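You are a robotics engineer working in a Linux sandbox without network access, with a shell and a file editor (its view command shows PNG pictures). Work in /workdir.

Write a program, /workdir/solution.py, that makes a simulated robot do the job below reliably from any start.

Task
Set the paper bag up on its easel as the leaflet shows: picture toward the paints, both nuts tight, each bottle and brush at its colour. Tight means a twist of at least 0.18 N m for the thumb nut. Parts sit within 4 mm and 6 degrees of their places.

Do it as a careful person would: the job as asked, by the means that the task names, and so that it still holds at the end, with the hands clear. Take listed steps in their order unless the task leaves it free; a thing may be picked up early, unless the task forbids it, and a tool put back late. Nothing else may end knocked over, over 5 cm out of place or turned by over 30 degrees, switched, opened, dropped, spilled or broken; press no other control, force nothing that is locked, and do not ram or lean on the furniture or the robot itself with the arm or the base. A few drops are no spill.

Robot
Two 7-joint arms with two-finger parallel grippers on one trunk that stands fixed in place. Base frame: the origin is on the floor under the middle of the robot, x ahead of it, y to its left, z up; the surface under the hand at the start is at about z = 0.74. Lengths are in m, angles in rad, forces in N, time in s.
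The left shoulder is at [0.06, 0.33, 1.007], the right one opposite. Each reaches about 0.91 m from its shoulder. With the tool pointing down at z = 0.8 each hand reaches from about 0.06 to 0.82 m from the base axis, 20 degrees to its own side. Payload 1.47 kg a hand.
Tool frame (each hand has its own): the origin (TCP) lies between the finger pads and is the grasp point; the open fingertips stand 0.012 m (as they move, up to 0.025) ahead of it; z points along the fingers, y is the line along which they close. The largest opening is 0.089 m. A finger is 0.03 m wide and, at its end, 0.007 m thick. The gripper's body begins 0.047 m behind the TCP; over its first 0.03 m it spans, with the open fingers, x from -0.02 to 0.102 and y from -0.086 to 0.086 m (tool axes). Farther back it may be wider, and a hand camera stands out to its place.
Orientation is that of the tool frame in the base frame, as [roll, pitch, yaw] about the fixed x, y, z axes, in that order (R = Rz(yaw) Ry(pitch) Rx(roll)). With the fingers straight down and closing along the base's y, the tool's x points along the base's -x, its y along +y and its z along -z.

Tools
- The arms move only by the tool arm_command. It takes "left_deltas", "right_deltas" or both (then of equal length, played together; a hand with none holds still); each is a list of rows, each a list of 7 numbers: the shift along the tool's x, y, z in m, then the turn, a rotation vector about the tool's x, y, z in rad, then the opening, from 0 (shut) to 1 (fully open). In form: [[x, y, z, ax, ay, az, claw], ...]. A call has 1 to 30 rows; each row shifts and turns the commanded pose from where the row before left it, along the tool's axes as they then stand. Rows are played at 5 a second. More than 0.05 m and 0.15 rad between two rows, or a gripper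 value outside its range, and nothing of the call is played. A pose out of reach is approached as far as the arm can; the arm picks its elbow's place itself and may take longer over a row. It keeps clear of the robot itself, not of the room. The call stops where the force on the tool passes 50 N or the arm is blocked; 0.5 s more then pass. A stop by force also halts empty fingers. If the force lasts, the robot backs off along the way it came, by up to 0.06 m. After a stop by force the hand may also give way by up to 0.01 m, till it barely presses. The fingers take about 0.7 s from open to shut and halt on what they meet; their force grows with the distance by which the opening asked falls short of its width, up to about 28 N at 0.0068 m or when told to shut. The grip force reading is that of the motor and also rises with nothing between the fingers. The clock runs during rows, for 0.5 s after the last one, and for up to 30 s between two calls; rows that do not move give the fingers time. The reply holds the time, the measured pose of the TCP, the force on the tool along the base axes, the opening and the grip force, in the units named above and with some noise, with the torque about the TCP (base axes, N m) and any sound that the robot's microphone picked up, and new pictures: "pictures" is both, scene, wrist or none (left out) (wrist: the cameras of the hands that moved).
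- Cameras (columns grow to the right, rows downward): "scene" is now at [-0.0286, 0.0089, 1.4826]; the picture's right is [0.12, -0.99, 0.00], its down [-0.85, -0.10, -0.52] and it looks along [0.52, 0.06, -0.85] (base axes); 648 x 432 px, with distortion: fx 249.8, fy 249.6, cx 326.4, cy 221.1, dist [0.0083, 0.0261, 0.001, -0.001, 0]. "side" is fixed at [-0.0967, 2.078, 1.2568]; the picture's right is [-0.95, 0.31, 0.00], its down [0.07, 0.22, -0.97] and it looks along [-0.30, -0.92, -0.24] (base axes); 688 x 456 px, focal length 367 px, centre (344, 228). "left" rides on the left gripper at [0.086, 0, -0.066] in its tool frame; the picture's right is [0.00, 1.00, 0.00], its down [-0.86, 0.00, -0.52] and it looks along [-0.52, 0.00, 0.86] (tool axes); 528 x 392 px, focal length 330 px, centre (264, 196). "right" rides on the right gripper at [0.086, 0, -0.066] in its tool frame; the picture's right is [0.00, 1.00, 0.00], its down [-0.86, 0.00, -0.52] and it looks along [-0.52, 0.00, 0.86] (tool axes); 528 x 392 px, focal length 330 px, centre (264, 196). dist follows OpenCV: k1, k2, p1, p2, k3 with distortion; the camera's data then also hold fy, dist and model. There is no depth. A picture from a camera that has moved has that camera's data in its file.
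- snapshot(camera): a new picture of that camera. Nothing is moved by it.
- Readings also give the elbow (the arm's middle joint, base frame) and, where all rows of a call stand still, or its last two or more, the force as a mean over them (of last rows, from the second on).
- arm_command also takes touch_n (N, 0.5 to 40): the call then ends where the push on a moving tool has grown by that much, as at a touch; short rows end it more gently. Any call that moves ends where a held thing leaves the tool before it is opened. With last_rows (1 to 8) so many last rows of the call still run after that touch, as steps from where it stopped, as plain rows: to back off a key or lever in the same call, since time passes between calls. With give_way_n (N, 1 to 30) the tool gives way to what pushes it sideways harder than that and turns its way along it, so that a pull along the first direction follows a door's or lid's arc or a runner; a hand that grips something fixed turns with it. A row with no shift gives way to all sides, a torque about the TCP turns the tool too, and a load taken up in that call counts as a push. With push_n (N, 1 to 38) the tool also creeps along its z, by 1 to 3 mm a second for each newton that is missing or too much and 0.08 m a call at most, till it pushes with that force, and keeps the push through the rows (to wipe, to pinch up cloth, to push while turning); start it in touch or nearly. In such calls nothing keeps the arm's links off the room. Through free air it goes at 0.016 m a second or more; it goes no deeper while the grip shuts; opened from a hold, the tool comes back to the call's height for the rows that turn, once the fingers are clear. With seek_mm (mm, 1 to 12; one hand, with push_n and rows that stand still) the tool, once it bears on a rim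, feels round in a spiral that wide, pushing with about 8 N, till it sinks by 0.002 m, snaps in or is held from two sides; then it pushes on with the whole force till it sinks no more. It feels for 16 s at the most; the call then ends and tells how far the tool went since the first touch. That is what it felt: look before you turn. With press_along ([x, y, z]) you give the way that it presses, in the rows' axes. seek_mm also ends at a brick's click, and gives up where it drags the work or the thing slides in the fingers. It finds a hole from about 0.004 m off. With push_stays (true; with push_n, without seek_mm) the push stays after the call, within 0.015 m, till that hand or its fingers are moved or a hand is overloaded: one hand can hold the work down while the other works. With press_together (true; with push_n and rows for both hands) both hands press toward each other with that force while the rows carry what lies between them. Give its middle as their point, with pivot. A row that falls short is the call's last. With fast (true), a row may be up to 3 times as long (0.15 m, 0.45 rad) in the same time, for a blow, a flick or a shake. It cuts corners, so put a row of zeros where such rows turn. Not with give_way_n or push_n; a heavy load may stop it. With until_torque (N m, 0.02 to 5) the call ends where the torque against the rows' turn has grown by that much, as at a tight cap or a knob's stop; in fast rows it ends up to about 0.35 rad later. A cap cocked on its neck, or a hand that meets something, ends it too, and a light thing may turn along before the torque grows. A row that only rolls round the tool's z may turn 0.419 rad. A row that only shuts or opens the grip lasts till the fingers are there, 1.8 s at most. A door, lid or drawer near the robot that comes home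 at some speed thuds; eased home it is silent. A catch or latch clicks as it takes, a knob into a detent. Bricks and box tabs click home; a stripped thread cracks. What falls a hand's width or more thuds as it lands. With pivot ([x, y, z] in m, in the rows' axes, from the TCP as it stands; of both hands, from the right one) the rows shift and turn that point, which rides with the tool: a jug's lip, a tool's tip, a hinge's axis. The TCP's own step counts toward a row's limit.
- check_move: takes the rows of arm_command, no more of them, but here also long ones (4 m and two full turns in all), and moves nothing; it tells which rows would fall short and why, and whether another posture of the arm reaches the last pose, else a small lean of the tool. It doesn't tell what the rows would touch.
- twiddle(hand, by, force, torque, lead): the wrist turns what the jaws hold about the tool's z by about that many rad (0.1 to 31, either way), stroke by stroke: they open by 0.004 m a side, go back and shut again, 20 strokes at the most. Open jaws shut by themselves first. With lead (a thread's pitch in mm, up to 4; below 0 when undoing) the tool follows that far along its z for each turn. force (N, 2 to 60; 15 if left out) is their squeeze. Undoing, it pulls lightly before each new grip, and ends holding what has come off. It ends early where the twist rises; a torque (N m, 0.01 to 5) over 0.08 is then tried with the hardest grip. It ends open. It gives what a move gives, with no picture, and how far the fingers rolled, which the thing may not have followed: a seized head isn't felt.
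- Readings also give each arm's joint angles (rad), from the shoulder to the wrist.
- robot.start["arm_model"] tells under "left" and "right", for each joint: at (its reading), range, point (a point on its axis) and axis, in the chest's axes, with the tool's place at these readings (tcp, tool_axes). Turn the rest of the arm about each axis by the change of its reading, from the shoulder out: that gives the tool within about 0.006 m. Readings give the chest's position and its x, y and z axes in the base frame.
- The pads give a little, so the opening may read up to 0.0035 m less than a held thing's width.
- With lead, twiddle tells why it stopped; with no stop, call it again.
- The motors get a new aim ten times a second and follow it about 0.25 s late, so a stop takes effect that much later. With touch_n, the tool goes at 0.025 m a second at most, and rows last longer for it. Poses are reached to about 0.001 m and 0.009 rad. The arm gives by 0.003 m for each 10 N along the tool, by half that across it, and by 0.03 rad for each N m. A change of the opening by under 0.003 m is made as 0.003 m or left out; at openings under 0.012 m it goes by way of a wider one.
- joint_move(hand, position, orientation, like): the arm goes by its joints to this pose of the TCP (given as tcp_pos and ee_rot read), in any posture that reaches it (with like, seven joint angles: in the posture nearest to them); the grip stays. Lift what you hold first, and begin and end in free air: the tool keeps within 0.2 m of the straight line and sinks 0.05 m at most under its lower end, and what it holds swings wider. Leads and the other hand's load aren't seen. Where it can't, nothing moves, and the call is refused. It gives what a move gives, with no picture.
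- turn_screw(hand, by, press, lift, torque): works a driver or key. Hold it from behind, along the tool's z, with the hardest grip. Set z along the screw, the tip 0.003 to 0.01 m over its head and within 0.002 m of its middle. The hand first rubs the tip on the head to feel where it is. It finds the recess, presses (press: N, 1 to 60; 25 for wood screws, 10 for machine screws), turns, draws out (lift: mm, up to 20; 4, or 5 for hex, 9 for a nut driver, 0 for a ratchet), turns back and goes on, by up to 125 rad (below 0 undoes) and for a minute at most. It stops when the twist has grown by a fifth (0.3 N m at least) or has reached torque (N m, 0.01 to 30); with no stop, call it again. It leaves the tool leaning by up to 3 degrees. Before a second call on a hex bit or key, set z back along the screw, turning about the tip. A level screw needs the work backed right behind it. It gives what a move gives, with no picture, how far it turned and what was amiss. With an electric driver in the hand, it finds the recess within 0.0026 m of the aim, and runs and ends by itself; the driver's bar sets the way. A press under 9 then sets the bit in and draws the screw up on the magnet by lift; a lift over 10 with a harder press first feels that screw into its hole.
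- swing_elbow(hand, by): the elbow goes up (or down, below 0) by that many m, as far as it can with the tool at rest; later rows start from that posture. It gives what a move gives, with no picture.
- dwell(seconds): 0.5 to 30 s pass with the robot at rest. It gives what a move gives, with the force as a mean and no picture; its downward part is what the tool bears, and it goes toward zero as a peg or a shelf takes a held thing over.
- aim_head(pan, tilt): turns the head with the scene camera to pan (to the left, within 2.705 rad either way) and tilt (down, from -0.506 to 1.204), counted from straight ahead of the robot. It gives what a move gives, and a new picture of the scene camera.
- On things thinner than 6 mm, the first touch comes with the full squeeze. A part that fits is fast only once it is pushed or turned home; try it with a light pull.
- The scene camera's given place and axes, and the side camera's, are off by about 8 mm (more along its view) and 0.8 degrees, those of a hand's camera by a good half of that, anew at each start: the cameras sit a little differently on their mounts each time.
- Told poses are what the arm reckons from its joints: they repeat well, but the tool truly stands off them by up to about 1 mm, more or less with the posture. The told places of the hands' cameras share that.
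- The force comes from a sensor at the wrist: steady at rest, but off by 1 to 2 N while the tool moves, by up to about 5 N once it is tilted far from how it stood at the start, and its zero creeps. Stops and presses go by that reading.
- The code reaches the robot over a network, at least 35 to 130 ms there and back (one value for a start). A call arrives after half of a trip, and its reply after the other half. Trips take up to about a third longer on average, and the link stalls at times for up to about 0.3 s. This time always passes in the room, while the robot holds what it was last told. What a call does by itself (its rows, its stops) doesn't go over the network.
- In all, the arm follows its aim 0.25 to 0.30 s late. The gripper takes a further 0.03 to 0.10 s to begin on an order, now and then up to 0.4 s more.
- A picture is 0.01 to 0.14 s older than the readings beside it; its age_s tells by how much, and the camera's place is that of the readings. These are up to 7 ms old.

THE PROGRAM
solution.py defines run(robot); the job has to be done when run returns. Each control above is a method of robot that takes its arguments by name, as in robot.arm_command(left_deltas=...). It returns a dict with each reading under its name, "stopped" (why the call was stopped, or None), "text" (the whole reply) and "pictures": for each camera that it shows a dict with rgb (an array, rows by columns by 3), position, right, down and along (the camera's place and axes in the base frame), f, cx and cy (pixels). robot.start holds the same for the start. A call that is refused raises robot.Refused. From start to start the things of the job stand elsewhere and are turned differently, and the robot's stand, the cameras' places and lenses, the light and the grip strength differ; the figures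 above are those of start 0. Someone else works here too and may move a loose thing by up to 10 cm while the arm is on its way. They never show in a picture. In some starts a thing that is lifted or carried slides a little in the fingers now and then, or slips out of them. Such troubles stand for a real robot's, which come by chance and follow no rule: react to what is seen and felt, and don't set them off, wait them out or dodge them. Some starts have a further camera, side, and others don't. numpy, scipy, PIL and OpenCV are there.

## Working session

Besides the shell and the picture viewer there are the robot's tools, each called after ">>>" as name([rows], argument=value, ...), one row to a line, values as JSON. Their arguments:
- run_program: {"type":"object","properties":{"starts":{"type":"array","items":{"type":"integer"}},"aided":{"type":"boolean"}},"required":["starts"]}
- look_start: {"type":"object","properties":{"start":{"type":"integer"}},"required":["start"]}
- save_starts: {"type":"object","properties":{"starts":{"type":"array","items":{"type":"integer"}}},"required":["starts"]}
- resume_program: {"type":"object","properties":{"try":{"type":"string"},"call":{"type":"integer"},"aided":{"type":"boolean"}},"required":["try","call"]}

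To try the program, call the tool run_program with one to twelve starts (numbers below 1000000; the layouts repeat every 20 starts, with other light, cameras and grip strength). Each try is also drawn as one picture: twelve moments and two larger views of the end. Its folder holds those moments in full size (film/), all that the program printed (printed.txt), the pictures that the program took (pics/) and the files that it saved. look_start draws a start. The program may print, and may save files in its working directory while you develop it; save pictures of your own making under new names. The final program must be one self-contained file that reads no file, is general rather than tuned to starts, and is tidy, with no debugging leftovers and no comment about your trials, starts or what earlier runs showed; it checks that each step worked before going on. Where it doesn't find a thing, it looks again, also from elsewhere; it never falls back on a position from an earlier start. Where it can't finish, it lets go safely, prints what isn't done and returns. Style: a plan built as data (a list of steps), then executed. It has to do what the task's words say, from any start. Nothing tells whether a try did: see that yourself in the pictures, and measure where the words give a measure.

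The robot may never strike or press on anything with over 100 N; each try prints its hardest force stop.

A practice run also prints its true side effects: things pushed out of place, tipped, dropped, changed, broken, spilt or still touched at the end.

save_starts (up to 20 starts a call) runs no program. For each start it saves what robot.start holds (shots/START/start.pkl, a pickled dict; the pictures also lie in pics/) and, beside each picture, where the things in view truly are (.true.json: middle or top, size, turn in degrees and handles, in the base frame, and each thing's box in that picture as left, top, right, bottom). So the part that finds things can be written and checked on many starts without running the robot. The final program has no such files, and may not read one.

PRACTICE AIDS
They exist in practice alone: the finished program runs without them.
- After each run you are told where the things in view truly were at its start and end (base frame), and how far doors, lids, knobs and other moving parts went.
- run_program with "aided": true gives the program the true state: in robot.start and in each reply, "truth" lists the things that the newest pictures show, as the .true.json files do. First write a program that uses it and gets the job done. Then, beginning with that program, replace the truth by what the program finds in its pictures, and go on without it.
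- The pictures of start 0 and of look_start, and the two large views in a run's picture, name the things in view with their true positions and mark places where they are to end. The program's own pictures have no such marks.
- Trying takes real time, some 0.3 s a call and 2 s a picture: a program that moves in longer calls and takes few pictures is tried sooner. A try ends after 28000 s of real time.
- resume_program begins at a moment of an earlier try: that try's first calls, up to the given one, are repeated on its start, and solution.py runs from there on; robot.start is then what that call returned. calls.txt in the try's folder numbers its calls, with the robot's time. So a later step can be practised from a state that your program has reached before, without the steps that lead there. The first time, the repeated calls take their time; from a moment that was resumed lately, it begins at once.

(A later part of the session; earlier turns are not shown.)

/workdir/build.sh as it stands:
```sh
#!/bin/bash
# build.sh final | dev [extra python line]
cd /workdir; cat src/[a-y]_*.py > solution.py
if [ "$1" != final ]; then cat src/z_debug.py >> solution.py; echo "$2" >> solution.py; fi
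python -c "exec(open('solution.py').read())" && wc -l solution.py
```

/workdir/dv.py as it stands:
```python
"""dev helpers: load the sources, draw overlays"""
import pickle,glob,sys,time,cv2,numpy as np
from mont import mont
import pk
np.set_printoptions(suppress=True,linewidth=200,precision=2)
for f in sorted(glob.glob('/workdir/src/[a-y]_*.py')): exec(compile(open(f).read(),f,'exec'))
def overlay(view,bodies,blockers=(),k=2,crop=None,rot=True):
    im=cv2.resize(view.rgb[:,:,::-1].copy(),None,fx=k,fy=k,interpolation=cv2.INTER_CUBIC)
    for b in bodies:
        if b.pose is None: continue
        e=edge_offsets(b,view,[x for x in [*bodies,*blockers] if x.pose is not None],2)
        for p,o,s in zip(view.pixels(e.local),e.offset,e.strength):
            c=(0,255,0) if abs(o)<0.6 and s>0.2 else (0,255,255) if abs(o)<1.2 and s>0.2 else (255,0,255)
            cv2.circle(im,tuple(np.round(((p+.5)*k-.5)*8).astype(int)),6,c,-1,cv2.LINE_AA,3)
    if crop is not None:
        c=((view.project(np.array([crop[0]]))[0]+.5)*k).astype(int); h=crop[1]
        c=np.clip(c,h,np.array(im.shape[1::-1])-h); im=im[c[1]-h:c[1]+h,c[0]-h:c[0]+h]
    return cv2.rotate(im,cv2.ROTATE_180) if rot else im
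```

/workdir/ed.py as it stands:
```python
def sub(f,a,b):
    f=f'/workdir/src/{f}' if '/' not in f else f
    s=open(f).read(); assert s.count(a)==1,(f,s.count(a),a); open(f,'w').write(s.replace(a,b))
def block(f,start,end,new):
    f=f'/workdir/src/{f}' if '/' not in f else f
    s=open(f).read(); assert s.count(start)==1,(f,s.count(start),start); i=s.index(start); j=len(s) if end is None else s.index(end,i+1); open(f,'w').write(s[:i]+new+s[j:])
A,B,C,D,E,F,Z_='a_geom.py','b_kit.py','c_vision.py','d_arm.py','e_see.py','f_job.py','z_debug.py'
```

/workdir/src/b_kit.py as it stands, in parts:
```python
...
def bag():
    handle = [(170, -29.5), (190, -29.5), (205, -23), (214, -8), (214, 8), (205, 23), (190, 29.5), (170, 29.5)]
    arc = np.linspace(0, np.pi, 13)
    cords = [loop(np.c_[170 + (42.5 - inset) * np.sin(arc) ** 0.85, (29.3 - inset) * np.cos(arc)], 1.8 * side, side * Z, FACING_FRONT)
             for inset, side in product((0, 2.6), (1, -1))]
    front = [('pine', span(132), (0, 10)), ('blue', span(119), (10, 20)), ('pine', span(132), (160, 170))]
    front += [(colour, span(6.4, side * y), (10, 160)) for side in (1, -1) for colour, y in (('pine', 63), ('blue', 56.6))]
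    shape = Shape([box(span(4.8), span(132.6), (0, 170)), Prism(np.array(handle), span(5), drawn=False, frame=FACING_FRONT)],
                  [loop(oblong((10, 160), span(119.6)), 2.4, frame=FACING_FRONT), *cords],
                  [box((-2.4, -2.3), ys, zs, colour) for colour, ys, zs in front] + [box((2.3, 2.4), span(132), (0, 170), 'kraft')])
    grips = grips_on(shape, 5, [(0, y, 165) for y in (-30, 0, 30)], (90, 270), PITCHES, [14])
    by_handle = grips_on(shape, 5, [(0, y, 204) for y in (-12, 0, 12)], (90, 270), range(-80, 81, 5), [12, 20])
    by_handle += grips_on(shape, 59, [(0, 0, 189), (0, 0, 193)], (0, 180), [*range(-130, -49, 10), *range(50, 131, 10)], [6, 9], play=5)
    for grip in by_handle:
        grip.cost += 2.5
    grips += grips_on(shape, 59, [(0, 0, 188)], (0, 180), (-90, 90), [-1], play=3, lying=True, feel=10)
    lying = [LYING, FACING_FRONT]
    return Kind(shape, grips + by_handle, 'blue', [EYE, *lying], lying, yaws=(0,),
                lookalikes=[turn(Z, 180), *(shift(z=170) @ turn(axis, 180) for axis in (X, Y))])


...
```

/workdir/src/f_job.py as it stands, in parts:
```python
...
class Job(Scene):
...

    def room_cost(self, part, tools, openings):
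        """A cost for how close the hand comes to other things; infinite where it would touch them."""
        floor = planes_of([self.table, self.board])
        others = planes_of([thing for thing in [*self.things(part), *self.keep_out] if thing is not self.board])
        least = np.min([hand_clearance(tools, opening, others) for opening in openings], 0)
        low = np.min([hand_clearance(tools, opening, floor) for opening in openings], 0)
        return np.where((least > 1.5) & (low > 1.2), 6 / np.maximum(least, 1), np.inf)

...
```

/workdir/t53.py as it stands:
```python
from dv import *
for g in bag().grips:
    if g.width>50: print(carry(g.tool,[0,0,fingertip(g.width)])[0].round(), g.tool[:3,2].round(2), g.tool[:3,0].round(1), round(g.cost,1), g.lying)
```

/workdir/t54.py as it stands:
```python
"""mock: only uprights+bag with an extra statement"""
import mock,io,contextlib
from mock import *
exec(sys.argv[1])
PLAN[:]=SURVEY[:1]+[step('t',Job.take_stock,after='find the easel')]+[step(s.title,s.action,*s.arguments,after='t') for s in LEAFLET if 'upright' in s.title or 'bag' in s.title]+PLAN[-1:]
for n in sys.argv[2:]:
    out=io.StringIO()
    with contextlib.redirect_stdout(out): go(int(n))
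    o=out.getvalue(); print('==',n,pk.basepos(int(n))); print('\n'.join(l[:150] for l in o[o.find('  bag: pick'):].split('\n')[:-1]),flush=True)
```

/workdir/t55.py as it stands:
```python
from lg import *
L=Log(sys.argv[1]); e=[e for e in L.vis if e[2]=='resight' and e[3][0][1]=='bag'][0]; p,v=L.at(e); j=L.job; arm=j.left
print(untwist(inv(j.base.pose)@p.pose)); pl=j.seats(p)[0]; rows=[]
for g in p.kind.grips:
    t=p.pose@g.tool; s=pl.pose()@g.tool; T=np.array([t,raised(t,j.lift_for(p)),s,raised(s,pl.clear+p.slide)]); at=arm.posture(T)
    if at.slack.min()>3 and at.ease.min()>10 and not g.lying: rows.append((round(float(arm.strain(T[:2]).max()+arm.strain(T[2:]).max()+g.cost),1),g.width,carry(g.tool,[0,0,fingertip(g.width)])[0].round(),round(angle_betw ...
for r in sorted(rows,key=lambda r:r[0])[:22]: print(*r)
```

```bash
cd /workdir && cat > /tmp/p5.py <<'EOF'
from ed import *
sub(B,'''[(0, 0, 189), (0, 0, 193)], (0, 180), [*range(-130, -49, 10), *range(50, 131, 10)], [6, 9], play=5)''','''[(0, 0, 186), (0, 0, 190)], (0, 180), range(-130, 131, 10), [9, 12], play=5)''')
EOF
PYTHONPATH=. python /tmp/p5.py; python t53.py | awk 'NR%5==1' | head -14; (timeout 570 python -W ignore t54.py "bag().grips[:]=[g for g in bag().grips if g.width>50]" 7 8 13 0 > /tmp/m1.txt 2>&1 &  timeout 570 python -W ignore t54.py "bag().grips[:]=[g for g in bag().grips if g.width>50]" 15 19 5 1 2 > /tmp/m2.txt 2>&1; wait); cat /tmp/m1.txt /tmp/m2.txt | grep -v "^start\|set up"
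```

```text
[  1.   0. 188.] [-1.  0. -0.] [-0.  0.  1.] 5.3 True
[ -3.   0. 178.] [-0.34  0.   -0.94] [-0.9  0.   0.3] 4.8 False
[  0.   0. 174.] [ 0.  0. -1.] [-1.  0.  0.] 4.4 False
[  4.   0. 178.] [ 0.5   0.   -0.87] [-0.9  0.  -0.5] 4.7 False
[  2.  -0. 174.] [ 0.17 -0.   -0.98] [ 1.  -0.   0.2] 4.6 False
[ -3.   0. 178.] [-0.34  0.   -0.94] [ 0.9 -0.  -0.3] 4.8 False
[ -9.   0. 190.] [-1.  0. -0.] [-0.  0.  1.] 4.6 False
[ -8.   0. 186.] [-0.87  0.   -0.5 ] [-0.5  0.   0.9] 4.6 False
[ -3.   0. 182.] [-0.34  0.   -0.94] [-0.9  0.   0.3] 5.4 False
[  0.   0. 178.] [ 0.  0. -1.] [-1.  0.  0.] 4.7 False
[  4.   0. 182.] [ 0.5   0.   -0.87] [-0.9  0.  -0.5] 5.1 False
[  8.   0. 187.] [ 0.94  0.   -0.34] [-0.3  0.  -0.9] 4.6 False
[  9.   0. 192.] [0.98 0.   0.17] [ 0.2  0.  -1. ] 4.6 False
[ 12.  -0. 190.] [ 1. -0. -0.] [ 0. -0.  1.] 4.6 False
== 7 [ 0.68 -0.05]
  bag: pick l tilt 20 cam [ 0.9 -0.   0.3] slack 90 roll 12 bend 45 at [  4.  -0. 175.] w 59 back [  0.   0. -56.] 12s
      place l tilt 20 cam [ 0.9 -0.   0.3] slack 81 roll 12 bend 50 SPARE  0.1
      watch bag  r tilt 36 cam [ 0.5 -0.9 -0. ] slack 121 roll 111 bend 11 along [ 0.2  0.7 -0.7]
  bag: pick l tilt 20 cam [0.9 0.  0.3] slack 90 roll 12 bend 45 at [  4.  -0. 175.] w 59 back [ -0.   0. -56.] 12s
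      place l tilt 20 cam [ 0.9 -0.   0.3] slack 81 roll 12 bend 50 SPARE  0.1
      watch bag  r tilt 36 cam [ 0.4 -0.9  0.3] slack 37 roll 131 bend 42 along [ 0.3  0.4 -0.8]
  bag: pick l tilt 20 cam [0.9 0.  0.3] slack 90 roll 12 bend 45 at [  4.  -0. 175.] w 59 back [  0.  -0. -56.] 13s
      place l tilt 20 cam [ 0.9 -0.   0.3] slack 81 roll 12 bend 50 SPARE  0.1
      watch bag  r tilt 36 cam [ 0.4 -0.9  0.3] slack 37 roll 131 bend 42 along [ 0.3  0.4 -0.8]
  bag: pick l tilt 20 cam [0.9 0.  0.3] slack 90 roll 12 bend 45 at [  4.  -0. 175.] w 59 back [  0.   0. -56.] 14s
      place l tilt 20 cam [ 0.9 -0.   0.3] slack 81 roll 12 bend 50 SPARE  0.1
      watch bag  r tilt 36 cam [ 0.4 -0.9  0.3] slack 37 roll 131 bend 42 along [ 0.3  0.4 -0.8]
  bag: pick l tilt 20 cam [0.9 0.  0.3] slack 90 roll 12 bend 45 at [  4.  -0. 175.] w 59 back [  0.   0. -56.] 14s
      place l tilt 20 cam [ 0.9 -0.   0.3] slack 81 roll 12 bend 50 SPARE  0.1
      watch bag  r tilt 36 cam [ 0.4 -0.9  0.3] slack 37 roll 131 bend 42 along [ 0.3  0.4 -0.8]
Trying to slide the bag in: the bag is not in its place
  bag: pick l tilt 20 cam [0.9 0.  0.3] slack 90 roll 12 bend 45 at [  4.  -0. 175.] w 59 back [  0.   0. -56.] 15s
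      place l tilt 20 cam [ 0.9 -0.   0.3] slack 81 roll 12 bend 50 SPARE  0.1
      watch bag  r tilt 36 cam [ 0.4 -0.9  0.3] slack 37 roll 131 bend 42 along [ 0.3  0.4 -0.8]
  bag: pick l tilt 20 cam [0.9 0.  0.3] slack 90 roll 12 bend 45 at [  4.  -0. 175.] w 59 back [  0.   0. -56.] 16s
      place l tilt 20 cam [ 0.9 -0.   0.3] slack 81 roll 12 bend 50 SPARE  0.1
      watch bag  r tilt 36 cam [ 0.4 -0.9  0.3] slack 37 roll 131 bend 42 along [ 0.3  0.4 -0.8]
  bag: pick l tilt 20 cam [0.9 0.  0.3] slack 90 roll 12 bend 45 at [  4.  -0. 175.] w 59 back [ -0.   0. -56.] 17s
      place l tilt 20 cam [ 0.9 -0.   0.3] slack 81 roll 12 bend 50 SPARE  0.1
      watch bag  r tilt 36 cam [ 0.4 -0.9  0.3] slack 37 roll 131 bend 42 along [ 0.3  0.4 -0.8]
  bag: pick l tilt 20 cam [0.9 0.  0.3] slack 90 roll 12 bend 45 at [  4.  -0. 175.] w 59 back [  0.   0. -56.] 18s
      place l tilt 20 cam [ 0.9 -0.   0.3] slack 81 roll 12 bend 50 SPARE  0.1
      watch bag  r tilt 36 cam [ 0.4 -0.9  0.3] slack 37 roll 131 bend 42 along [ 0.3  0.4 -0.8]
  bag: pick l tilt 20 cam [0.9 0.  0.3] slack 90 roll 12 bend 45 at [  4.  -0. 175.] w 59 back [  0.   0. -56.] 19s
      place l tilt 20 cam [ 0.9 -0.   0.3] slack 81 roll 12 bend 50 SPARE  0.1
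      watch bag  r tilt 36 cam [ 0.4 -0.9  0.3] slack 37 roll 131 bend 42 along [ 0.3  0.4 -0.8]
Trying to slide the bag in: the bag is not in its place
  bag: pick l tilt 20 cam [0.9 0.  0.3] slack 90 roll 12 bend 45 at [  4.  -0. 175.] w 59 back [  0.   0. -56.] 20s
      place l tilt 20 cam [ 0.9 -0.   0.3] slack 81 roll 12 bend 50 SPARE  0.1
      watch bag  r tilt 36 cam [ 0.4 -0.9  0.3] slack 37 roll 131 bend 42 along [ 0.3  0.4 -0.8]
  bag: pick l tilt 20 cam [0.9 0.  0.3] slack 90 roll 12 bend 45 at [  4.  -0. 175.] w 59 back [  0.  -0. -56.] 21s
      place l tilt 20 cam [ 0.9 -0.   0.3] slack 81 roll 12 bend 50 SPARE  0.1
      watch bag  r tilt 36 cam [ 0.4 -0.9  0.3] slack 37 roll 131 bend 42 along [ 0.3  0.4 -0.8]
  bag: pick l tilt 20 cam [0.9 0.  0.3] slack 90 roll 12 bend 45 at [  4.  -0. 175.] w 59 back [  0.   0. -56.] 22s
      place l tilt 20 cam [ 0.9 -0.   0.3] slack 81 roll 12 bend 50 SPARE  0.1
      watch bag  r tilt 36 cam [ 0.4 -0.9  0.3] slack 37 roll 131 bend 42 along [ 0.3  0.4 -0.8]
  bag: pick l tilt 20 cam [0.9 0.  0.3] slack 90 roll 12 bend 45 at [  4.  -0. 175.] w 59 back [  0.   0. -56.] 22s
      place l tilt 20 cam [ 0.9 -0.   0.3] slack 81 roll 12 bend 50 SPARE  0.1
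      watch bag  r tilt 36 cam [ 0.4 -0.9  0.3] slack 37 roll 131 bend 42 along [ 0.3  0.4 -0.8]
  bag: pick l tilt 20 cam [0.9 0.  0.3] slack 90 roll 12 bend 45 at [  4.  -0. 175.] w 59 back [  0.   0. -56.] 23s
      place l tilt 20 cam [ 0.9 -0.   0.3] slack 81 roll 12 bend 50 SPARE  0.1
      watch bag  r tilt 36 cam [ 0.4 -0.9  0.3] slack 37 roll 131 bend 42 along [ 0.3  0.4 -0.8]
Trying to slide the bag in: the bag is not in its place
  bag: pick l tilt 20 cam [0.9 0.  0.3] slack 90 roll 12 bend 45 at [  4.  -0. 175.] w 59 back [  0.   0. -56.] 24s
      place l tilt 20 cam [ 0.9 -0.   0.3] slack 81 roll 12 bend 50 SPARE  0.1
      watch bag  r tilt 36 cam [ 0.4 -0.9  0.3] slack 37 roll 131 bend 42 along [ 0.3  0.4 -0.8]
  bag: pick l tilt 20 cam [0.9 0.  0.3] slack 90 roll 12 bend 45 at [  4.  -0. 175.] w 59 back [  0.   0. -56.] 25s
      place l tilt 20 cam [ 0.9 -0.   0.3] slack 81 roll 12 bend 50 SPARE  0.1
      watch bag  r tilt 36 cam [ 0.4 -0.9  0.3] slack 37 roll 131 bend 42 along [ 0.3  0.4 -0.8]
  bag: pick l tilt 20 cam [0.9 0.  0.3] slack 90 roll 12 bend 45 at [  4.  -0. 175.] w 59 back [  0.   0. -56.] 25s
      place l tilt 20 cam [ 0.9 -0.   0.3] slack 81 roll 12 bend 50 SPARE  0.1
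      watch bag  r tilt 36 cam [ 0.4 -0.9  0.3] slack 37 roll 131 bend 42 along [ 0.3  0.4 -0.8]
  bag: pick l tilt 20 cam [0.9 0.  0.3] slack 90 roll 12 bend 45 at [  4.  -0. 175.] w 59 back [  0.   0. -56.] 26s
      place l tilt 20 cam [ 0.9 -0.   0.3] slack 81 roll 12 bend 50 SPARE  0.1
      watch bag  r tilt 36 cam [ 0.4 -0.9  0.3] slack 37 roll 131 bend 42 along [ 0.3  0.4 -0.8]
  bag: pick l tilt 20 cam [ 0.9 -0.   0.3] slack 90 roll 12 bend 45 at [  4.  -0. 175.] w 59 back [  0.   0. -56.] 27s
      place l tilt 20 cam [ 0.9 -0.   0.3] slack 81 roll 12 bend 50 SPARE  0.1
      watch bag  r tilt 36 cam [ 0.4 -0.9  0.3] slack 37 roll 131 bend 42 along [ 0.3  0.4 -0.8]
Trying to slide the bag in: the bag is not in its place
  bag: pick l tilt 20 cam [0.9 0.  0.3] slack 90 roll 12 bend 45 at [  4.  -0. 175.] w 59 back [  0.   0. -56.] 28s
      place l tilt 20 cam [ 0.9 -0.   0.3] slack 81 roll 12 bend 50 SPARE  0.1
      watch bag  r tilt 36 cam [ 0.4 -0.9  0.3] slack 37 roll 131 bend 42 along [ 0.3  0.4 -0.8]
  bag: pick l tilt 20 cam [ 0.9 -0.   0.3] slack 90 roll 12 bend 45 at [  4.  -0. 175.] w 59 back [  0.   0. -56.] 28s
      place l tilt 20 cam [ 0.9 -0.   0.3] slack 81 roll 12 bend 50 SPARE  0.1
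      watch bag  r tilt 36 cam [ 0.4 -0.9  0.3] slack 37 roll 131 bend 42 along [ 0.3  0.4 -0.8]
  bag: pick l tilt 20 cam [ 0.9 -0.   0.3] slack 90 roll 12 bend 45 at [  4.  -0. 175.] w 59 back [  0.   0. -56.] 29s
      place l tilt 20 cam [ 0.9 -0.   0.3] slack 81 roll 12 bend 50 SPARE  0.1
      watch bag  r tilt 36 cam [ 0.4 -0.9  0.3] slack 37 roll 131 bend 42 along [ 0.3  0.4 -0.8]
  bag: pick l tilt 20 cam [ 0.9 -0.   0.3] slack 90 roll 12 bend 45 at [  4.  -0. 175.] w 59 back [  0.   0. -56.] 29s
      place l tilt 20 cam [ 0.9 -0.   0.3] slack 81 roll 12 bend 50 SPARE  0.1
      watch bag  r tilt 36 cam [ 0.4 -0.9  0.3] slack 37 roll 131 bend 42 along [ 0.3  0.4 -0.8]
  bag: pick l tilt 20 cam [ 0.9 -0.   0.3] slack 90 roll 12 bend 45 at [  4.  -0. 175.] w 59 back [  0.   0. -56.] 30s
      place l tilt 20 cam [ 0.9 -0.   0.3] slack 81 roll 12 bend 50 SPARE  0.1
      watch bag  r tilt 36 cam [ 0.4 -0.9  0.3] slack 37 roll 131 bend 42 along [ 0.3  0.4 -0.8]
Trying to slide the bag in: the bag is not in its place
Not done: slide the bag in.
== 8 [ 0.63 -0.05]
  bag: pick r tilt 60 cam [ 0.5 -0.   0.9] slack 14 roll 86 bend 46 at [  8.  -0. 186.] w 59 back [  0.   0. -55.] 2s
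      place r tilt 60 cam [ 0.5 -0.   0.9] slack 154 roll 65 bend 30 final HIDDEN 0.4
      watch bag  l tilt 36 cam [0.9 0.5 0. ] slack 162 roll 25 bend 44 along [-0.2 -0.7 -0.7]
== 13 [ 0.63 -0.  ]
  bag: pick l tilt 30 cam [ 0.9 -0.   0.5] slack 187 roll 10 bend 22 at [  4.  -0. 178.] w 59 back [  0.   0. -55.] 2s
      place l tilt 30 cam [ 0.9 -0.   0.5] slack 28 roll 36 bend 72 final HIDDEN 0.4
      watch bag  r tilt 36 cam [ 0.1 -0.9 -0.5] slack 161 roll 84 bend 49 along [ 0.2  0.9 -0.4]
== 0 [0.43 0.05]
  bag: pick l tilt 0 cam [ 1. -0.  0.] slack 240 roll 1 bend 59 at [  0.   0. 174.] w 59 back [  0.   0. -57.] 2s
      place l tilt 0 cam [ 1. -0.  0.] slack 60 roll 35 bend 60 final  0.3
      watch bag  r tilt 36 cam [ 0.  -0.8 -0.6] slack 225 roll 92 bend 64 along [ 0.   0.9 -0.4]
== 15 [ 0.63 -0.1 ]
  bag: pick r tilt 50 cam [ 0.6 -0.   0.8] slack 34 roll 77 bend 43 at [  7.  -0. 184.] w 59 back [  0.   0. -55.] 12s
      place r tilt 50 cam [ 0.6 -0.   0.8] slack 149 roll 44 bend 35 final HIDDEN 0.4
      watch bag  l tilt 36 cam [ 0.9  0.5 -0. ] slack 151 roll 31 bend 42 along [-0.2 -0.7 -0.7]
== 19 [ 0.63 -0.  ]
  bag: pick l tilt 30 cam [ 0.9 -0.   0.5] slack 187 roll 10 bend 22 at [  4.  -0. 178.] w 59 back [  0.   0. -55.] 2s
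      place l tilt 30 cam [ 0.9 -0.   0.5] slack 28 roll 36 bend 72 final HIDDEN 0.4
      watch bag  r tilt 36 cam [ 0.1 -0.9 -0.5] slack 161 roll 84 bend 49 along [ 0.2  0.9 -0.4]
== 5 [0.58 0.05]
  bag: pick l tilt 20 cam [ 0.9 -0.   0.3] slack 194 roll 1 bend 35 at [  4.  -0. 175.] w 59 back [  0.  -0. -56.] 5s
      place l tilt 20 cam [ 0.9 -0.   0.3] slack 43 roll 31 bend 80 final  0.4
      watch bag  r tilt 36 cam [ 0.9 -0.5  0. ] slack 207 roll 25 bend 42 along [-0.2  0.7 -0.7]
== 1 [ 0.58 -0.1 ]
  bag: pick r tilt 30 cam [-0.9  0.  -0.5] slack 22 roll -123 bend 57 at [  4.   0. 178.] w 59 back [  0.   0. -55.] 2s
      place r tilt 30 cam [-0.9  0.  -0.5] slack 108 roll -149 bend 61 final HIDDEN 0.4
      watch bag  l tilt 36 cam [ 0.9  0.5 -0. ] slack 193 roll 33 bend 38 along [-0.2 -0.7 -0.7]
== 2 [ 0.53 -0.1 ]
  bag: pick r tilt 20 cam [ 0.9 -0.   0.3] slack 25 roll 53 bend 64 at [  4.  -0. 175.] w 59 back [  0.   0. -56.] 2s
      place r tilt 20 cam [ 0.9 -0.   0.3] slack 98 roll 29 bend 74 final  0.4
      watch bag  l tilt 36 cam [0.9 0.5 0. ] slack 235 roll 35 bend 36 along [-0.2 -0.7 -0.7]
```

```bash
cd /workdir && cat > /tmp/p6.py <<'EOF'
from ed import *
sub(B,'''[(0, y, 204) for y in (-12, 0, 12)], (90, 270), range(-80, 81, 5), [12, 20])''','''list(product([0], (-12, 0, 12), (204, 208))), (90, 270), range(-80, 81, 5), [12, 20])''')
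sub(F,'''    def room_cost(self, part, tools, openings):
        """A cost for how close the hand comes to other things; infinite where it would touch them."""
''','''    def room_cost(self, part, tools, openings):
        """A cost for how close the hand comes to other things; infinite where it might touch them.

        Some more room is asked for ahead of a grip than once the part is held, as a grip never sits quite as planned.
        """
        spare = 0 if isinstance(part.parent, Arm) else 1.2
''')
sub(F,'(least > 1.5) & (low > 1.2)','(least > spare + 0.3) & (low > spare)')
EOF
PYTHONPATH=. python /tmp/p6.py; python -W ignore t55.py 019_start207 | head -12; (timeout 570 python -W ignore t54.py "0" 7 8 13 > /tmp/m1.txt 2>&1 &  timeout 570 python -W ignore t54.py "0" 15 19 5 1 > /tmp/m2.txt 2>&1; wait); cat /tmp/m1.txt /tmp/m2.txt | grep -v "^start\|set up\|watch" | uniq | head -30
```

```text
[ 69.82 279.5    4.08  -0.05   0.89  -0.13]
14.5 5 [ -0. -20. 201.] 80 [ 0.  -0.2  1. ] [10. 10. 45. 13.] [-111. -108. -115.  -89.] [62. 61. 74. 77.] 2.860923370560526 inf
14.5 5 [ -0. -20. 201.] 80 [-0.   0.2 -1. ] [10. 10. 45. 13.] [69. 72. 65. 91.] [62. 61. 74. 77.] 2.9294222611400187 inf
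14.7 5 [ -0. -32. 201.] 80 [ 0.  -0.2  1. ] [13. 12. 43. 11.] [-112. -108. -114.  -89.] [63. 62. 73. 76.] 2.5993963679116914 inf
14.8 5 [ -0. -24. 202.] 80 [ 0.  -0.2  1. ] [11. 10. 44. 12.] [-111. -108. -115.  -89.] [62. 61. 73. 76.] 2.7687173728091157 2.805114202809637
14.8 5 [ -0. -24. 202.] 80 [-0.   0.2 -1. ] [11. 10. 44. 12.] [69. 72. 65. 91.] [62. 61. 73. 76.] 2.82454307695846 inf
14.8 5 [ -0. -20. 205.] 80 [ 0.  -0.2  1. ] [10.  9. 45. 12.] [-111. -107. -115.  -89.] [61. 61. 74. 77.] 2.9261991282087503 1.2172211834920321
14.8 5 [ -0. -20. 205.] 80 [-0.   0.2 -1. ] [10.  9. 45. 12.] [69. 73. 65. 91.] [61. 61. 74. 77.] 2.986515926952249 inf
14.9 5 [ -0. -12. 202.] 80 [ 0.  -0.2  1. ] [ 9.  8. 47. 14.] [-111. -107. -115.  -90.] [61. 60. 74. 77.] inf 2.5882414891656356
14.9 5 [ -0. -12. 202.] 80 [-0.   0.2 -1. ] [ 9.  8. 47. 14.] [69. 73. 65. 90.] [61. 60. 74. 77.] inf inf
15.0 5 [ -0. -24. 206.] 80 [ 0.  -0.2  1. ] [11. 10. 44. 11.] [-111. -108. -114.  -88.] [62. 61. 73. 77.] 2.825302300911985 2.805014151120052
15.0 5 [ -0. -32. 205.] 80 [ 0.  -0.2  1. ] [13. 12. 42. 10.] [-111. -108. -114.  -88.] [63. 62. 73. 76.] 2.6386596704674186 inf
== 7 [ 0.68 -0.05]
  bag: pick l tilt 80 cam [-0.  -0.2  1. ] slack 12 roll -112 bend 61 at [ -0. -12. 206.] w 5 back [ 83.  -0. -15.] 11s
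      place l tilt 80 cam [-0.  -0.2  1. ] slack 15 roll -90 bend 77 final HIDDEN 0.9
== 8 [ 0.63 -0.05]
  bag: pick l tilt 60 cam [ 0.   0.5 -0.9] slack 58 roll 64 bend 74 at [ -0.  -5. 194.] w 5 back [  0.   0. -63.] 3s
      place l tilt 60 cam [ 0.   0.5 -0.9] slack 27 roll 99 bend 77 final HIDDEN 0.4
== 13 [ 0.63 -0.  ]
  bag: pick l tilt 40 cam [ 0.   0.8 -0.6] slack 60 roll 69 bend 78 at [ -0.  -9. 154.] w 5 back [ -0.   0. -74.] 7s
      place l tilt 40 cam [ 0.   0.8 -0.6] slack 10 roll 108 bend 74 final HIDDEN 0.7
== 15 [ 0.63 -0.1 ]
  bag: pick l tilt 65 cam [ 0.   0.4 -0.9] slack 64 roll 63 bend 75 at [ -0.   1. 203.] w 5 back [  0.   0. -58.] 12s
      place l tilt 65 cam [ 0.   0.4 -0.9] slack 24 roll 99 bend 73 final HIDDEN 0.3
== 19 [ 0.63 -0.  ]
  bag: pick l tilt 40 cam [ 0.   0.8 -0.6] slack 60 roll 69 bend 78 at [ -0.  -9. 154.] w 5 back [ -0.   0. -74.] 2s
      place l tilt 40 cam [ 0.   0.8 -0.6] slack 10 roll 107 bend 74 final HIDDEN 0.7
== 5 [0.58 0.05]
  bag: pick l tilt 20 cam [ 0.   0.9 -0.3] slack 105 roll 74 bend 68 at [ -0.  -5. 152.] w 5 back [ -0.   0. -76.] 7s
      place l tilt 20 cam [ 0.   0.9 -0.3] slack 17 roll 112 bend 66 final  0.3
== 1 [ 0.58 -0.1 ]
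  bag: pick r tilt 30 cam [-0.  -0.9 -0.5] slack 26 roll 110 bend 60 at [  0. -23. 153.] w 5 back [  0.   0. -59.] 1s
      place r tilt 30 cam [-0.  -0.9 -0.5] slack 50 roll 98 bend 71 final  0.9
```

```bash
cd /workdir && ./build.sh dev "
only('upright','bag'); TIME_CAP = 600
_ts = Job.take_stock
def _narrow(job):
    _ts(job)
    if job.base.pose[0, 3] < 660: bag().grips[:] = [g for g in bag().grips if g.width > 50]
PLAN[3].action = _narrow" && tail -7 solution.py
```

```text
2114 solution.py

only('upright','bag'); TIME_CAP = 600
_ts = Job.take_stock
def _narrow(job):
    _ts(job)
    if job.base.pose[0, 3] < 660: bag().grips[:] = [g for g in bag().grips if g.width > 50]
PLAN[3].action = _narrow
```

>>> run_program(starts=[187,167,188,193,195,180,181,185], aided=true)

```text
start 187: the program ran to its end; ended at 313 s after 185 calls; force stops 0; side effects: none; picture: runs/020_start187/film.png
truly, at the start (base frame, m): grooved upright middle [0.643, 0.271, 0.859], turned -90.0 degrees; grooved upright middle [0.643, 0.181, 0.859], turned -90.0 degrees; half painted gift bag middle [0.75, 0.226, 0.86], turned -90.0 degrees; slotted bar middle [0.586, 0.245, 0.754], turned 95.0 degrees; barn red craft bottle middle [0.69, -0.374, 0.799], turned 104.0 degrees; pine craft bottle middle [0.683, -0.244, 0.799], turned 110.0 degrees; black mop brush middle [0.748, -0.369, 0.828], turned -90.0 degrees; blue mop brush middle [0.748, -0.289, 0.828], turned -90.0 degrees; thumb nut middle [0.56, -0.248, 0.756], turned 152.0 degrees; thumb nut middle [0.573, -0.373, 0.756], turned 127.0 degrees; easel work board middle [0.658, -0.054, 0.755], turned -90.0 degrees; easel base middle [0.678, -0.054, 0.764], turned -90.0 degrees
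truly, at the end (base frame, m): grooved upright middle [0.713, 0.02, 0.865], turned -90.0 degrees; grooved upright middle [0.713, -0.127, 0.865], turned -90.0 degrees; half painted gift bag middle [0.713, -0.054, 0.886], turned -90.0 degrees; slotted bar middle [0.586, 0.245, 0.754], turned 95.0 degrees; barn red craft bottle middle [0.69, -0.374, 0.799], turned 104.0 degrees; pine craft bottle middle [0.683, -0.244, 0.799], turned 110.0 degrees; black mop brush middle [0.748, -0.369, 0.828], turned -90.0 degrees; blue mop brush middle [0.748, -0.289, 0.828], turned -90.0 degrees; thumb nut middle [0.56, -0.248, 0.756], turned 152.0 degrees; thumb nut middle [0.573, -0.373, 0.756], turned 127.0 degrees
Trying to stand the left upright: the left upright slipped out of the fingers
The easel is set up.

start 167: the program ran to its end; ended at 264 s after 141 calls; force stops 0; side effects: none; picture: runs/020_start167/film.png
truly, at the start (base frame, m): grooved upright middle [0.643, 0.271, 0.859], turned -90.0 degrees; grooved upright middle [0.643, 0.181, 0.859], turned -90.0 degrees; half painted gift bag middle [0.75, 0.226, 0.86], turned -90.0 degrees; slotted bar middle [0.586, 0.245, 0.754], turned 95.0 degrees; barn red craft bottle middle [0.69, -0.374, 0.799], turned 104.0 degrees; pine craft bottle middle [0.683, -0.244, 0.799], turned 110.0 degrees; black mop brush middle [0.748, -0.369, 0.828], turned -90.0 degrees; blue mop brush middle [0.748, -0.289, 0.828], turned -90.0 degrees; thumb nut middle [0.56, -0.248, 0.756], turned 152.0 degrees; thumb nut middle [0.573, -0.373, 0.756], turned 127.0 degrees
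truly, at the end (base frame, m): grooved upright middle [0.713, 0.02, 0.865], turned -90.0 degrees; grooved upright middle [0.713, -0.127, 0.865], turned -90.0 degrees; half painted gift bag middle [0.713, -0.053, 0.886], turned -90.0 degrees; slotted bar middle [0.586, 0.245, 0.754], turned 95.0 degrees; barn red craft bottle middle [0.69, -0.374, 0.799], turned 104.0 degrees; pine craft bottle middle [0.683, -0.244, 0.799], turned 110.0 degrees; black mop brush middle [0.748, -0.369, 0.828], turned -90.0 degrees; blue mop brush middle [0.748, -0.289, 0.828], turned -90.0 degrees; thumb nut middle [0.56, -0.248, 0.756], turned 152.0 degrees; thumb nut middle [0.573, -0.373, 0.756], turned 127.0 degrees
Trying to stand the left upright: the left upright slipped out of the fingers
The easel is set up.

start 188: the program ran to its end; ended at 299 s after 172 calls; force stops 0; side effects: none; picture: runs/020_start188/film.png
truly, at the start (base frame, m): grooved upright middle [0.593, 0.271, 0.859], turned -90.0 degrees; grooved upright middle [0.593, 0.181, 0.859], turned -90.0 degrees; half painted gift bag middle [0.7, 0.226, 0.86], turned -90.0 degrees; slotted bar middle [0.478, 0.03, 0.754], turned -88.0 degrees; barn red craft bottle middle [0.531, -0.375, 0.799], turned -116.0 degrees; pine craft bottle middle [0.6, -0.248, 0.799], turned 108.0 degrees; black mop brush middle [0.698, -0.369, 0.828], turned -90.0 degrees; blue mop brush middle [0.698, -0.289, 0.828], turned -90.0 degrees; thumb nut middle [0.436, -0.288, 0.752], turned 86.0 degrees; thumb nut middle [0.472, -0.441, 0.756], turned 141.0 degrees; easel work board middle [0.608, -0.054, 0.755], turned -90.0 degrees; easel base middle [0.628, -0.054, 0.764], turned -90.0 degrees
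truly, at the end (base frame, m): grooved upright middle [0.663, 0.019, 0.865], turned -90.0 degrees; grooved upright middle [0.663, -0.128, 0.865], turned 90.0 degrees; half painted gift bag middle [0.662, -0.054, 0.886], turned -90.0 degrees; slotted bar middle [0.478, 0.03, 0.754], turned -88.0 degrees; barn red craft bottle middle [0.531, -0.375, 0.799], turned -116.0 degrees; pine craft bottle middle [0.6, -0.248, 0.799], turned 108.0 degrees; black mop brush middle [0.698, -0.369, 0.828], turned -90.0 degrees; blue mop brush middle [0.698, -0.289, 0.828], turned -90.0 degrees; thumb nut middle [0.436, -0.288, 0.752], turned 86.0 degrees; thumb nut middle [0.472, -0.441, 0.756], turned 141.0 degrees
The easel is set up.

start 193: the program ran to its end; ended at 256 s after 153 calls; force stops 0; side effects: none; picture: runs/020_start193/film.png
truly, at the start (base frame, m): grooved upright middle [0.593, 0.321, 0.859], turned -90.0 degrees; grooved upright middle [0.593, 0.231, 0.859], turned -90.0 degrees; half painted gift bag middle [0.7, 0.276, 0.86], turned -90.0 degrees; slotted bar middle [0.503, 0.276, 0.754], turned -90.0 degrees; barn red craft bottle middle [0.609, -0.28, 0.799], turned 17.0 degrees; pine craft bottle middle [0.568, -0.185, 0.799], turned 12.0 degrees; black mop brush middle [0.698, -0.319, 0.828], turned -90.0 degrees; blue mop brush middle [0.698, -0.239, 0.828], turned -90.0 degrees; thumb nut middle [0.452, -0.184, 0.756], turned 147.0 degrees; thumb nut middle [0.494, -0.353, 0.756], turned 98.0 degrees; easel work board middle [0.608, -0.004, 0.755], turned -90.0 degrees; easel base middle [0.628, -0.004, 0.764], turned -90.0 degrees
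truly, at the end (base frame, m): grooved upright middle [0.663, 0.07, 0.865], turned -90.0 degrees; grooved upright middle [0.663, -0.078, 0.865], turned -90.0 degrees; half painted gift bag middle [0.663, -0.003, 0.886], turned -90.0 degrees; slotted bar middle [0.503, 0.276, 0.754], turned -90.0 degrees; barn red craft bottle middle [0.609, -0.28, 0.799], turned 17.0 degrees; pine craft bottle middle [0.568, -0.185, 0.799], turned 12.0 degrees; black mop brush middle [0.698, -0.319, 0.828], turned -90.0 degrees; blue mop brush middle [0.698, -0.239, 0.828], turned -90.0 degrees; thumb nut middle [0.452, -0.184, 0.756], turned 147.0 degrees; thumb nut middle [0.494, -0.353, 0.756], turned 98.0 degrees
The easel is set up.

start 195: the program ran to its end; ended at 271 s after 154 calls; force stops 0; side effects: none; picture: runs/020_start195/film.png
truly, at the start (base frame, m): grooved upright middle [0.593, 0.221, 0.859], turned -90.0 degrees; grooved upright middle [0.593, 0.131, 0.859], turned -90.0 degrees; half painted gift bag middle [0.7, 0.176, 0.86], turned -90.0 degrees; slotted bar middle [0.486, 0.135, 0.754], turned 94.0 degrees; barn red craft bottle middle [0.647, -0.391, 0.799], turned 142.0 degrees; pine craft bottle middle [0.558, -0.309, 0.799], turned 51.0 degrees; black mop brush middle [0.698, -0.419, 0.828], turned -90.0 degrees; blue mop brush middle [0.698, -0.339, 0.828], turned -90.0 degrees; thumb nut middle [0.463, -0.308, 0.756], turned 15.0 degrees; thumb nut middle [0.499, -0.356, 0.756], turned 113.0 degrees; easel work board middle [0.608, -0.104, 0.755], turned -90.0 degrees; easel base middle [0.628, -0.104, 0.764], turned -90.0 degrees
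truly, at the end (base frame, m): grooved upright middle [0.663, -0.03, 0.865], turned -90.0 degrees; grooved upright middle [0.663, -0.178, 0.865], turned -90.0 degrees; half painted gift bag middle [0.663, -0.104, 0.886], turned -90.0 degrees; slotted bar middle [0.486, 0.135, 0.754], turned 94.0 degrees; barn red craft bottle middle [0.647, -0.391, 0.799], turned 142.0 degrees; pine craft bottle middle [0.558, -0.309, 0.799], turned 51.0 degrees; black mop brush middle [0.698, -0.419, 0.828], turned -90.0 degrees; blue mop brush middle [0.698, -0.339, 0.828], turned -90.0 degrees; thumb nut middle [0.463, -0.308, 0.756], turned 16.0 degrees; thumb nut middle [0.499, -0.356, 0.756], turned 113.0 degrees
The easel is set up.

start 180: the program ran to its end; ended at 266 s after 154 calls; force stops 0; side effects: none; picture: runs/020_start180/film.png
truly, at the start (base frame, m): grooved upright middle [0.393, 0.371, 0.859], turned -90.0 degrees; grooved upright middle [0.393, 0.281, 0.859], turned -90.0 degrees; half painted gift bag middle [0.5, 0.326, 0.86], turned -90.0 degrees; slotted bar middle [0.303, 0.326, 0.754], turned -90.0 degrees; barn red craft bottle middle [0.373, -0.326, 0.799], turned -84.0 degrees; pine craft bottle middle [0.381, -0.129, 0.799], turned -117.0 degrees; black mop brush middle [0.498, -0.269, 0.828], turned -90.0 degrees; blue mop brush middle [0.498, -0.189, 0.828], turned -90.0 degrees; thumb nut middle [0.318, -0.212, 0.756], turned -132.0 degrees; thumb nut middle [0.229, -0.265, 0.753], turned 98.0 degrees; easel base middle [0.428, 0.046, 0.764], turned -90.0 degrees; easel work board middle [0.408, 0.046, 0.755], turned -90.0 degrees; bag easel leaflet middle [0.743, -0.13, 0.873], turned -75.0 degrees
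truly, at the end (base frame, m): grooved upright middle [0.463, 0.119, 0.865], turned -90.0 degrees; grooved upright middle [0.463, -0.028, 0.865], turned -90.0 degrees; half painted gift bag middle [0.463, 0.046, 0.886], turned -90.0 degrees; slotted bar middle [0.303, 0.326, 0.754], turned -90.0 degrees; barn red craft bottle middle [0.373, -0.326, 0.799], turned -84.0 degrees; pine craft bottle middle [0.381, -0.129, 0.799], turned -117.0 degrees; black mop brush middle [0.498, -0.269, 0.828], turned -90.0 degrees; blue mop brush middle [0.498, -0.189, 0.828], turned -90.0 degrees; thumb nut middle [0.318, -0.212, 0.756], turned -132.0 degrees; thumb nut middle [0.229, -0.265, 0.753], turned 98.0 degrees
The easel is set up.

start 181: the program ran to its end; ended at 258 s after 148 calls; force stops 0; side effects: none; picture: runs/020_start181/film.png
truly, at the start (base frame, m): grooved upright middle [0.543, 0.221, 0.859], turned -90.0 degrees; grooved upright middle [0.543, 0.131, 0.859], turned -90.0 degrees; half painted gift bag middle [0.65, 0.176, 0.86], turned -90.0 degrees; slotted bar middle [0.429, 0.198, 0.754], turned -79.0 degrees; barn red craft bottle middle [0.566, -0.45, 0.799], turned -127.0 degrees; pine craft bottle middle [0.587, -0.285, 0.799], turned 143.0 degrees; black mop brush middle [0.648, -0.419, 0.828], turned -90.0 degrees; blue mop brush middle [0.648, -0.339, 0.828], turned -90.0 degrees; thumb nut middle [0.52, -0.282, 0.756], turned -106.0 degrees; thumb nut middle [0.455, -0.44, 0.756], turned 165.0 degrees; easel work board middle [0.558, -0.104, 0.755], turned -90.0 degrees; easel base middle [0.578, -0.104, 0.764], turned -90.0 degrees
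truly, at the end (base frame, m): grooved upright middle [0.613, -0.031, 0.865], turned -90.0 degrees; grooved upright middle [0.613, -0.177, 0.865], turned -90.0 degrees; half painted gift bag middle [0.613, -0.105, 0.886], turned -90.0 degrees; slotted bar middle [0.429, 0.198, 0.754], turned -79.0 degrees; barn red craft bottle middle [0.566, -0.45, 0.799], turned -127.0 degrees; pine craft bottle middle [0.587, -0.285, 0.799], turned 143.0 degrees; black mop brush middle [0.648, -0.419, 0.828], turned -90.0 degrees; blue mop brush middle [0.648, -0.339, 0.828], turned -90.0 degrees; thumb nut middle [0.52, -0.282, 0.756], turned -106.0 degrees; thumb nut middle [0.455, -0.44, 0.756], turned 165.0 degrees
The easel is set up.

start 185: the program ran to its end; ended at 257 s after 150 calls; force stops 0; side effects: none; picture: runs/020_start185/film.png
truly, at the start (base frame, m): grooved upright middle [0.543, 0.371, 0.859], turned -90.0 degrees; grooved upright middle [0.543, 0.281, 0.859], turned -90.0 degrees; half painted gift bag middle [0.65, 0.326, 0.86], turned -90.0 degrees; slotted bar middle [0.438, 0.136, 0.754], turned 112.0 degrees; barn red craft bottle middle [0.567, -0.213, 0.799], turned -13.0 degrees; pine craft bottle middle [0.465, -0.103, 0.799], turned -120.0 degrees; black mop brush middle [0.648, -0.269, 0.828], turned -90.0 degrees; blue mop brush middle [0.648, -0.189, 0.828], turned -90.0 degrees; thumb nut middle [0.415, -0.158, 0.756], turned -117.0 degrees; thumb nut middle [0.443, -0.301, 0.756], turned -38.0 degrees; easel work board middle [0.558, 0.046, 0.755], turned -90.0 degrees; easel base middle [0.578, 0.046, 0.764], turned -90.0 degrees
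truly, at the end (base frame, m): grooved upright middle [0.613, 0.119, 0.865], turned -90.0 degrees; grooved upright middle [0.613, -0.027, 0.865], turned -90.0 degrees; half painted gift bag middle [0.613, 0.046, 0.886], turned -90.0 degrees; slotted bar middle [0.438, 0.136, 0.754], turned 112.0 degrees; barn red craft bottle middle [0.567, -0.213, 0.799], turned -13.0 degrees; pine craft bottle middle [0.465, -0.103, 0.799], turned -120.0 degrees; black mop brush middle [0.648, -0.269, 0.828], turned -90.0 degrees; blue mop brush middle [0.648, -0.189, 0.828], turned -90.0 degrees; thumb nut middle [0.415, -0.158, 0.756], turned -117.0 degrees; thumb nut middle [0.443, -0.301, 0.756], turned -38.0 degrees
The easel is set up.
```

```bash
cd /workdir && ./build.sh dev "
drop_some(['right upright','left upright'], ['bar'], ['left nut','right nut'], ['red bottle','green bottle'], ['black brush','blue brush']); TIME_CAP = 2300" && tail -2 solution.py
```

```text
2109 solution.py

drop_some(['right upright','left upright'], ['bar'], ['left nut','right nut'], ['red bottle','green bottle'], ['black brush','blue brush']); TIME_CAP = 2300
```

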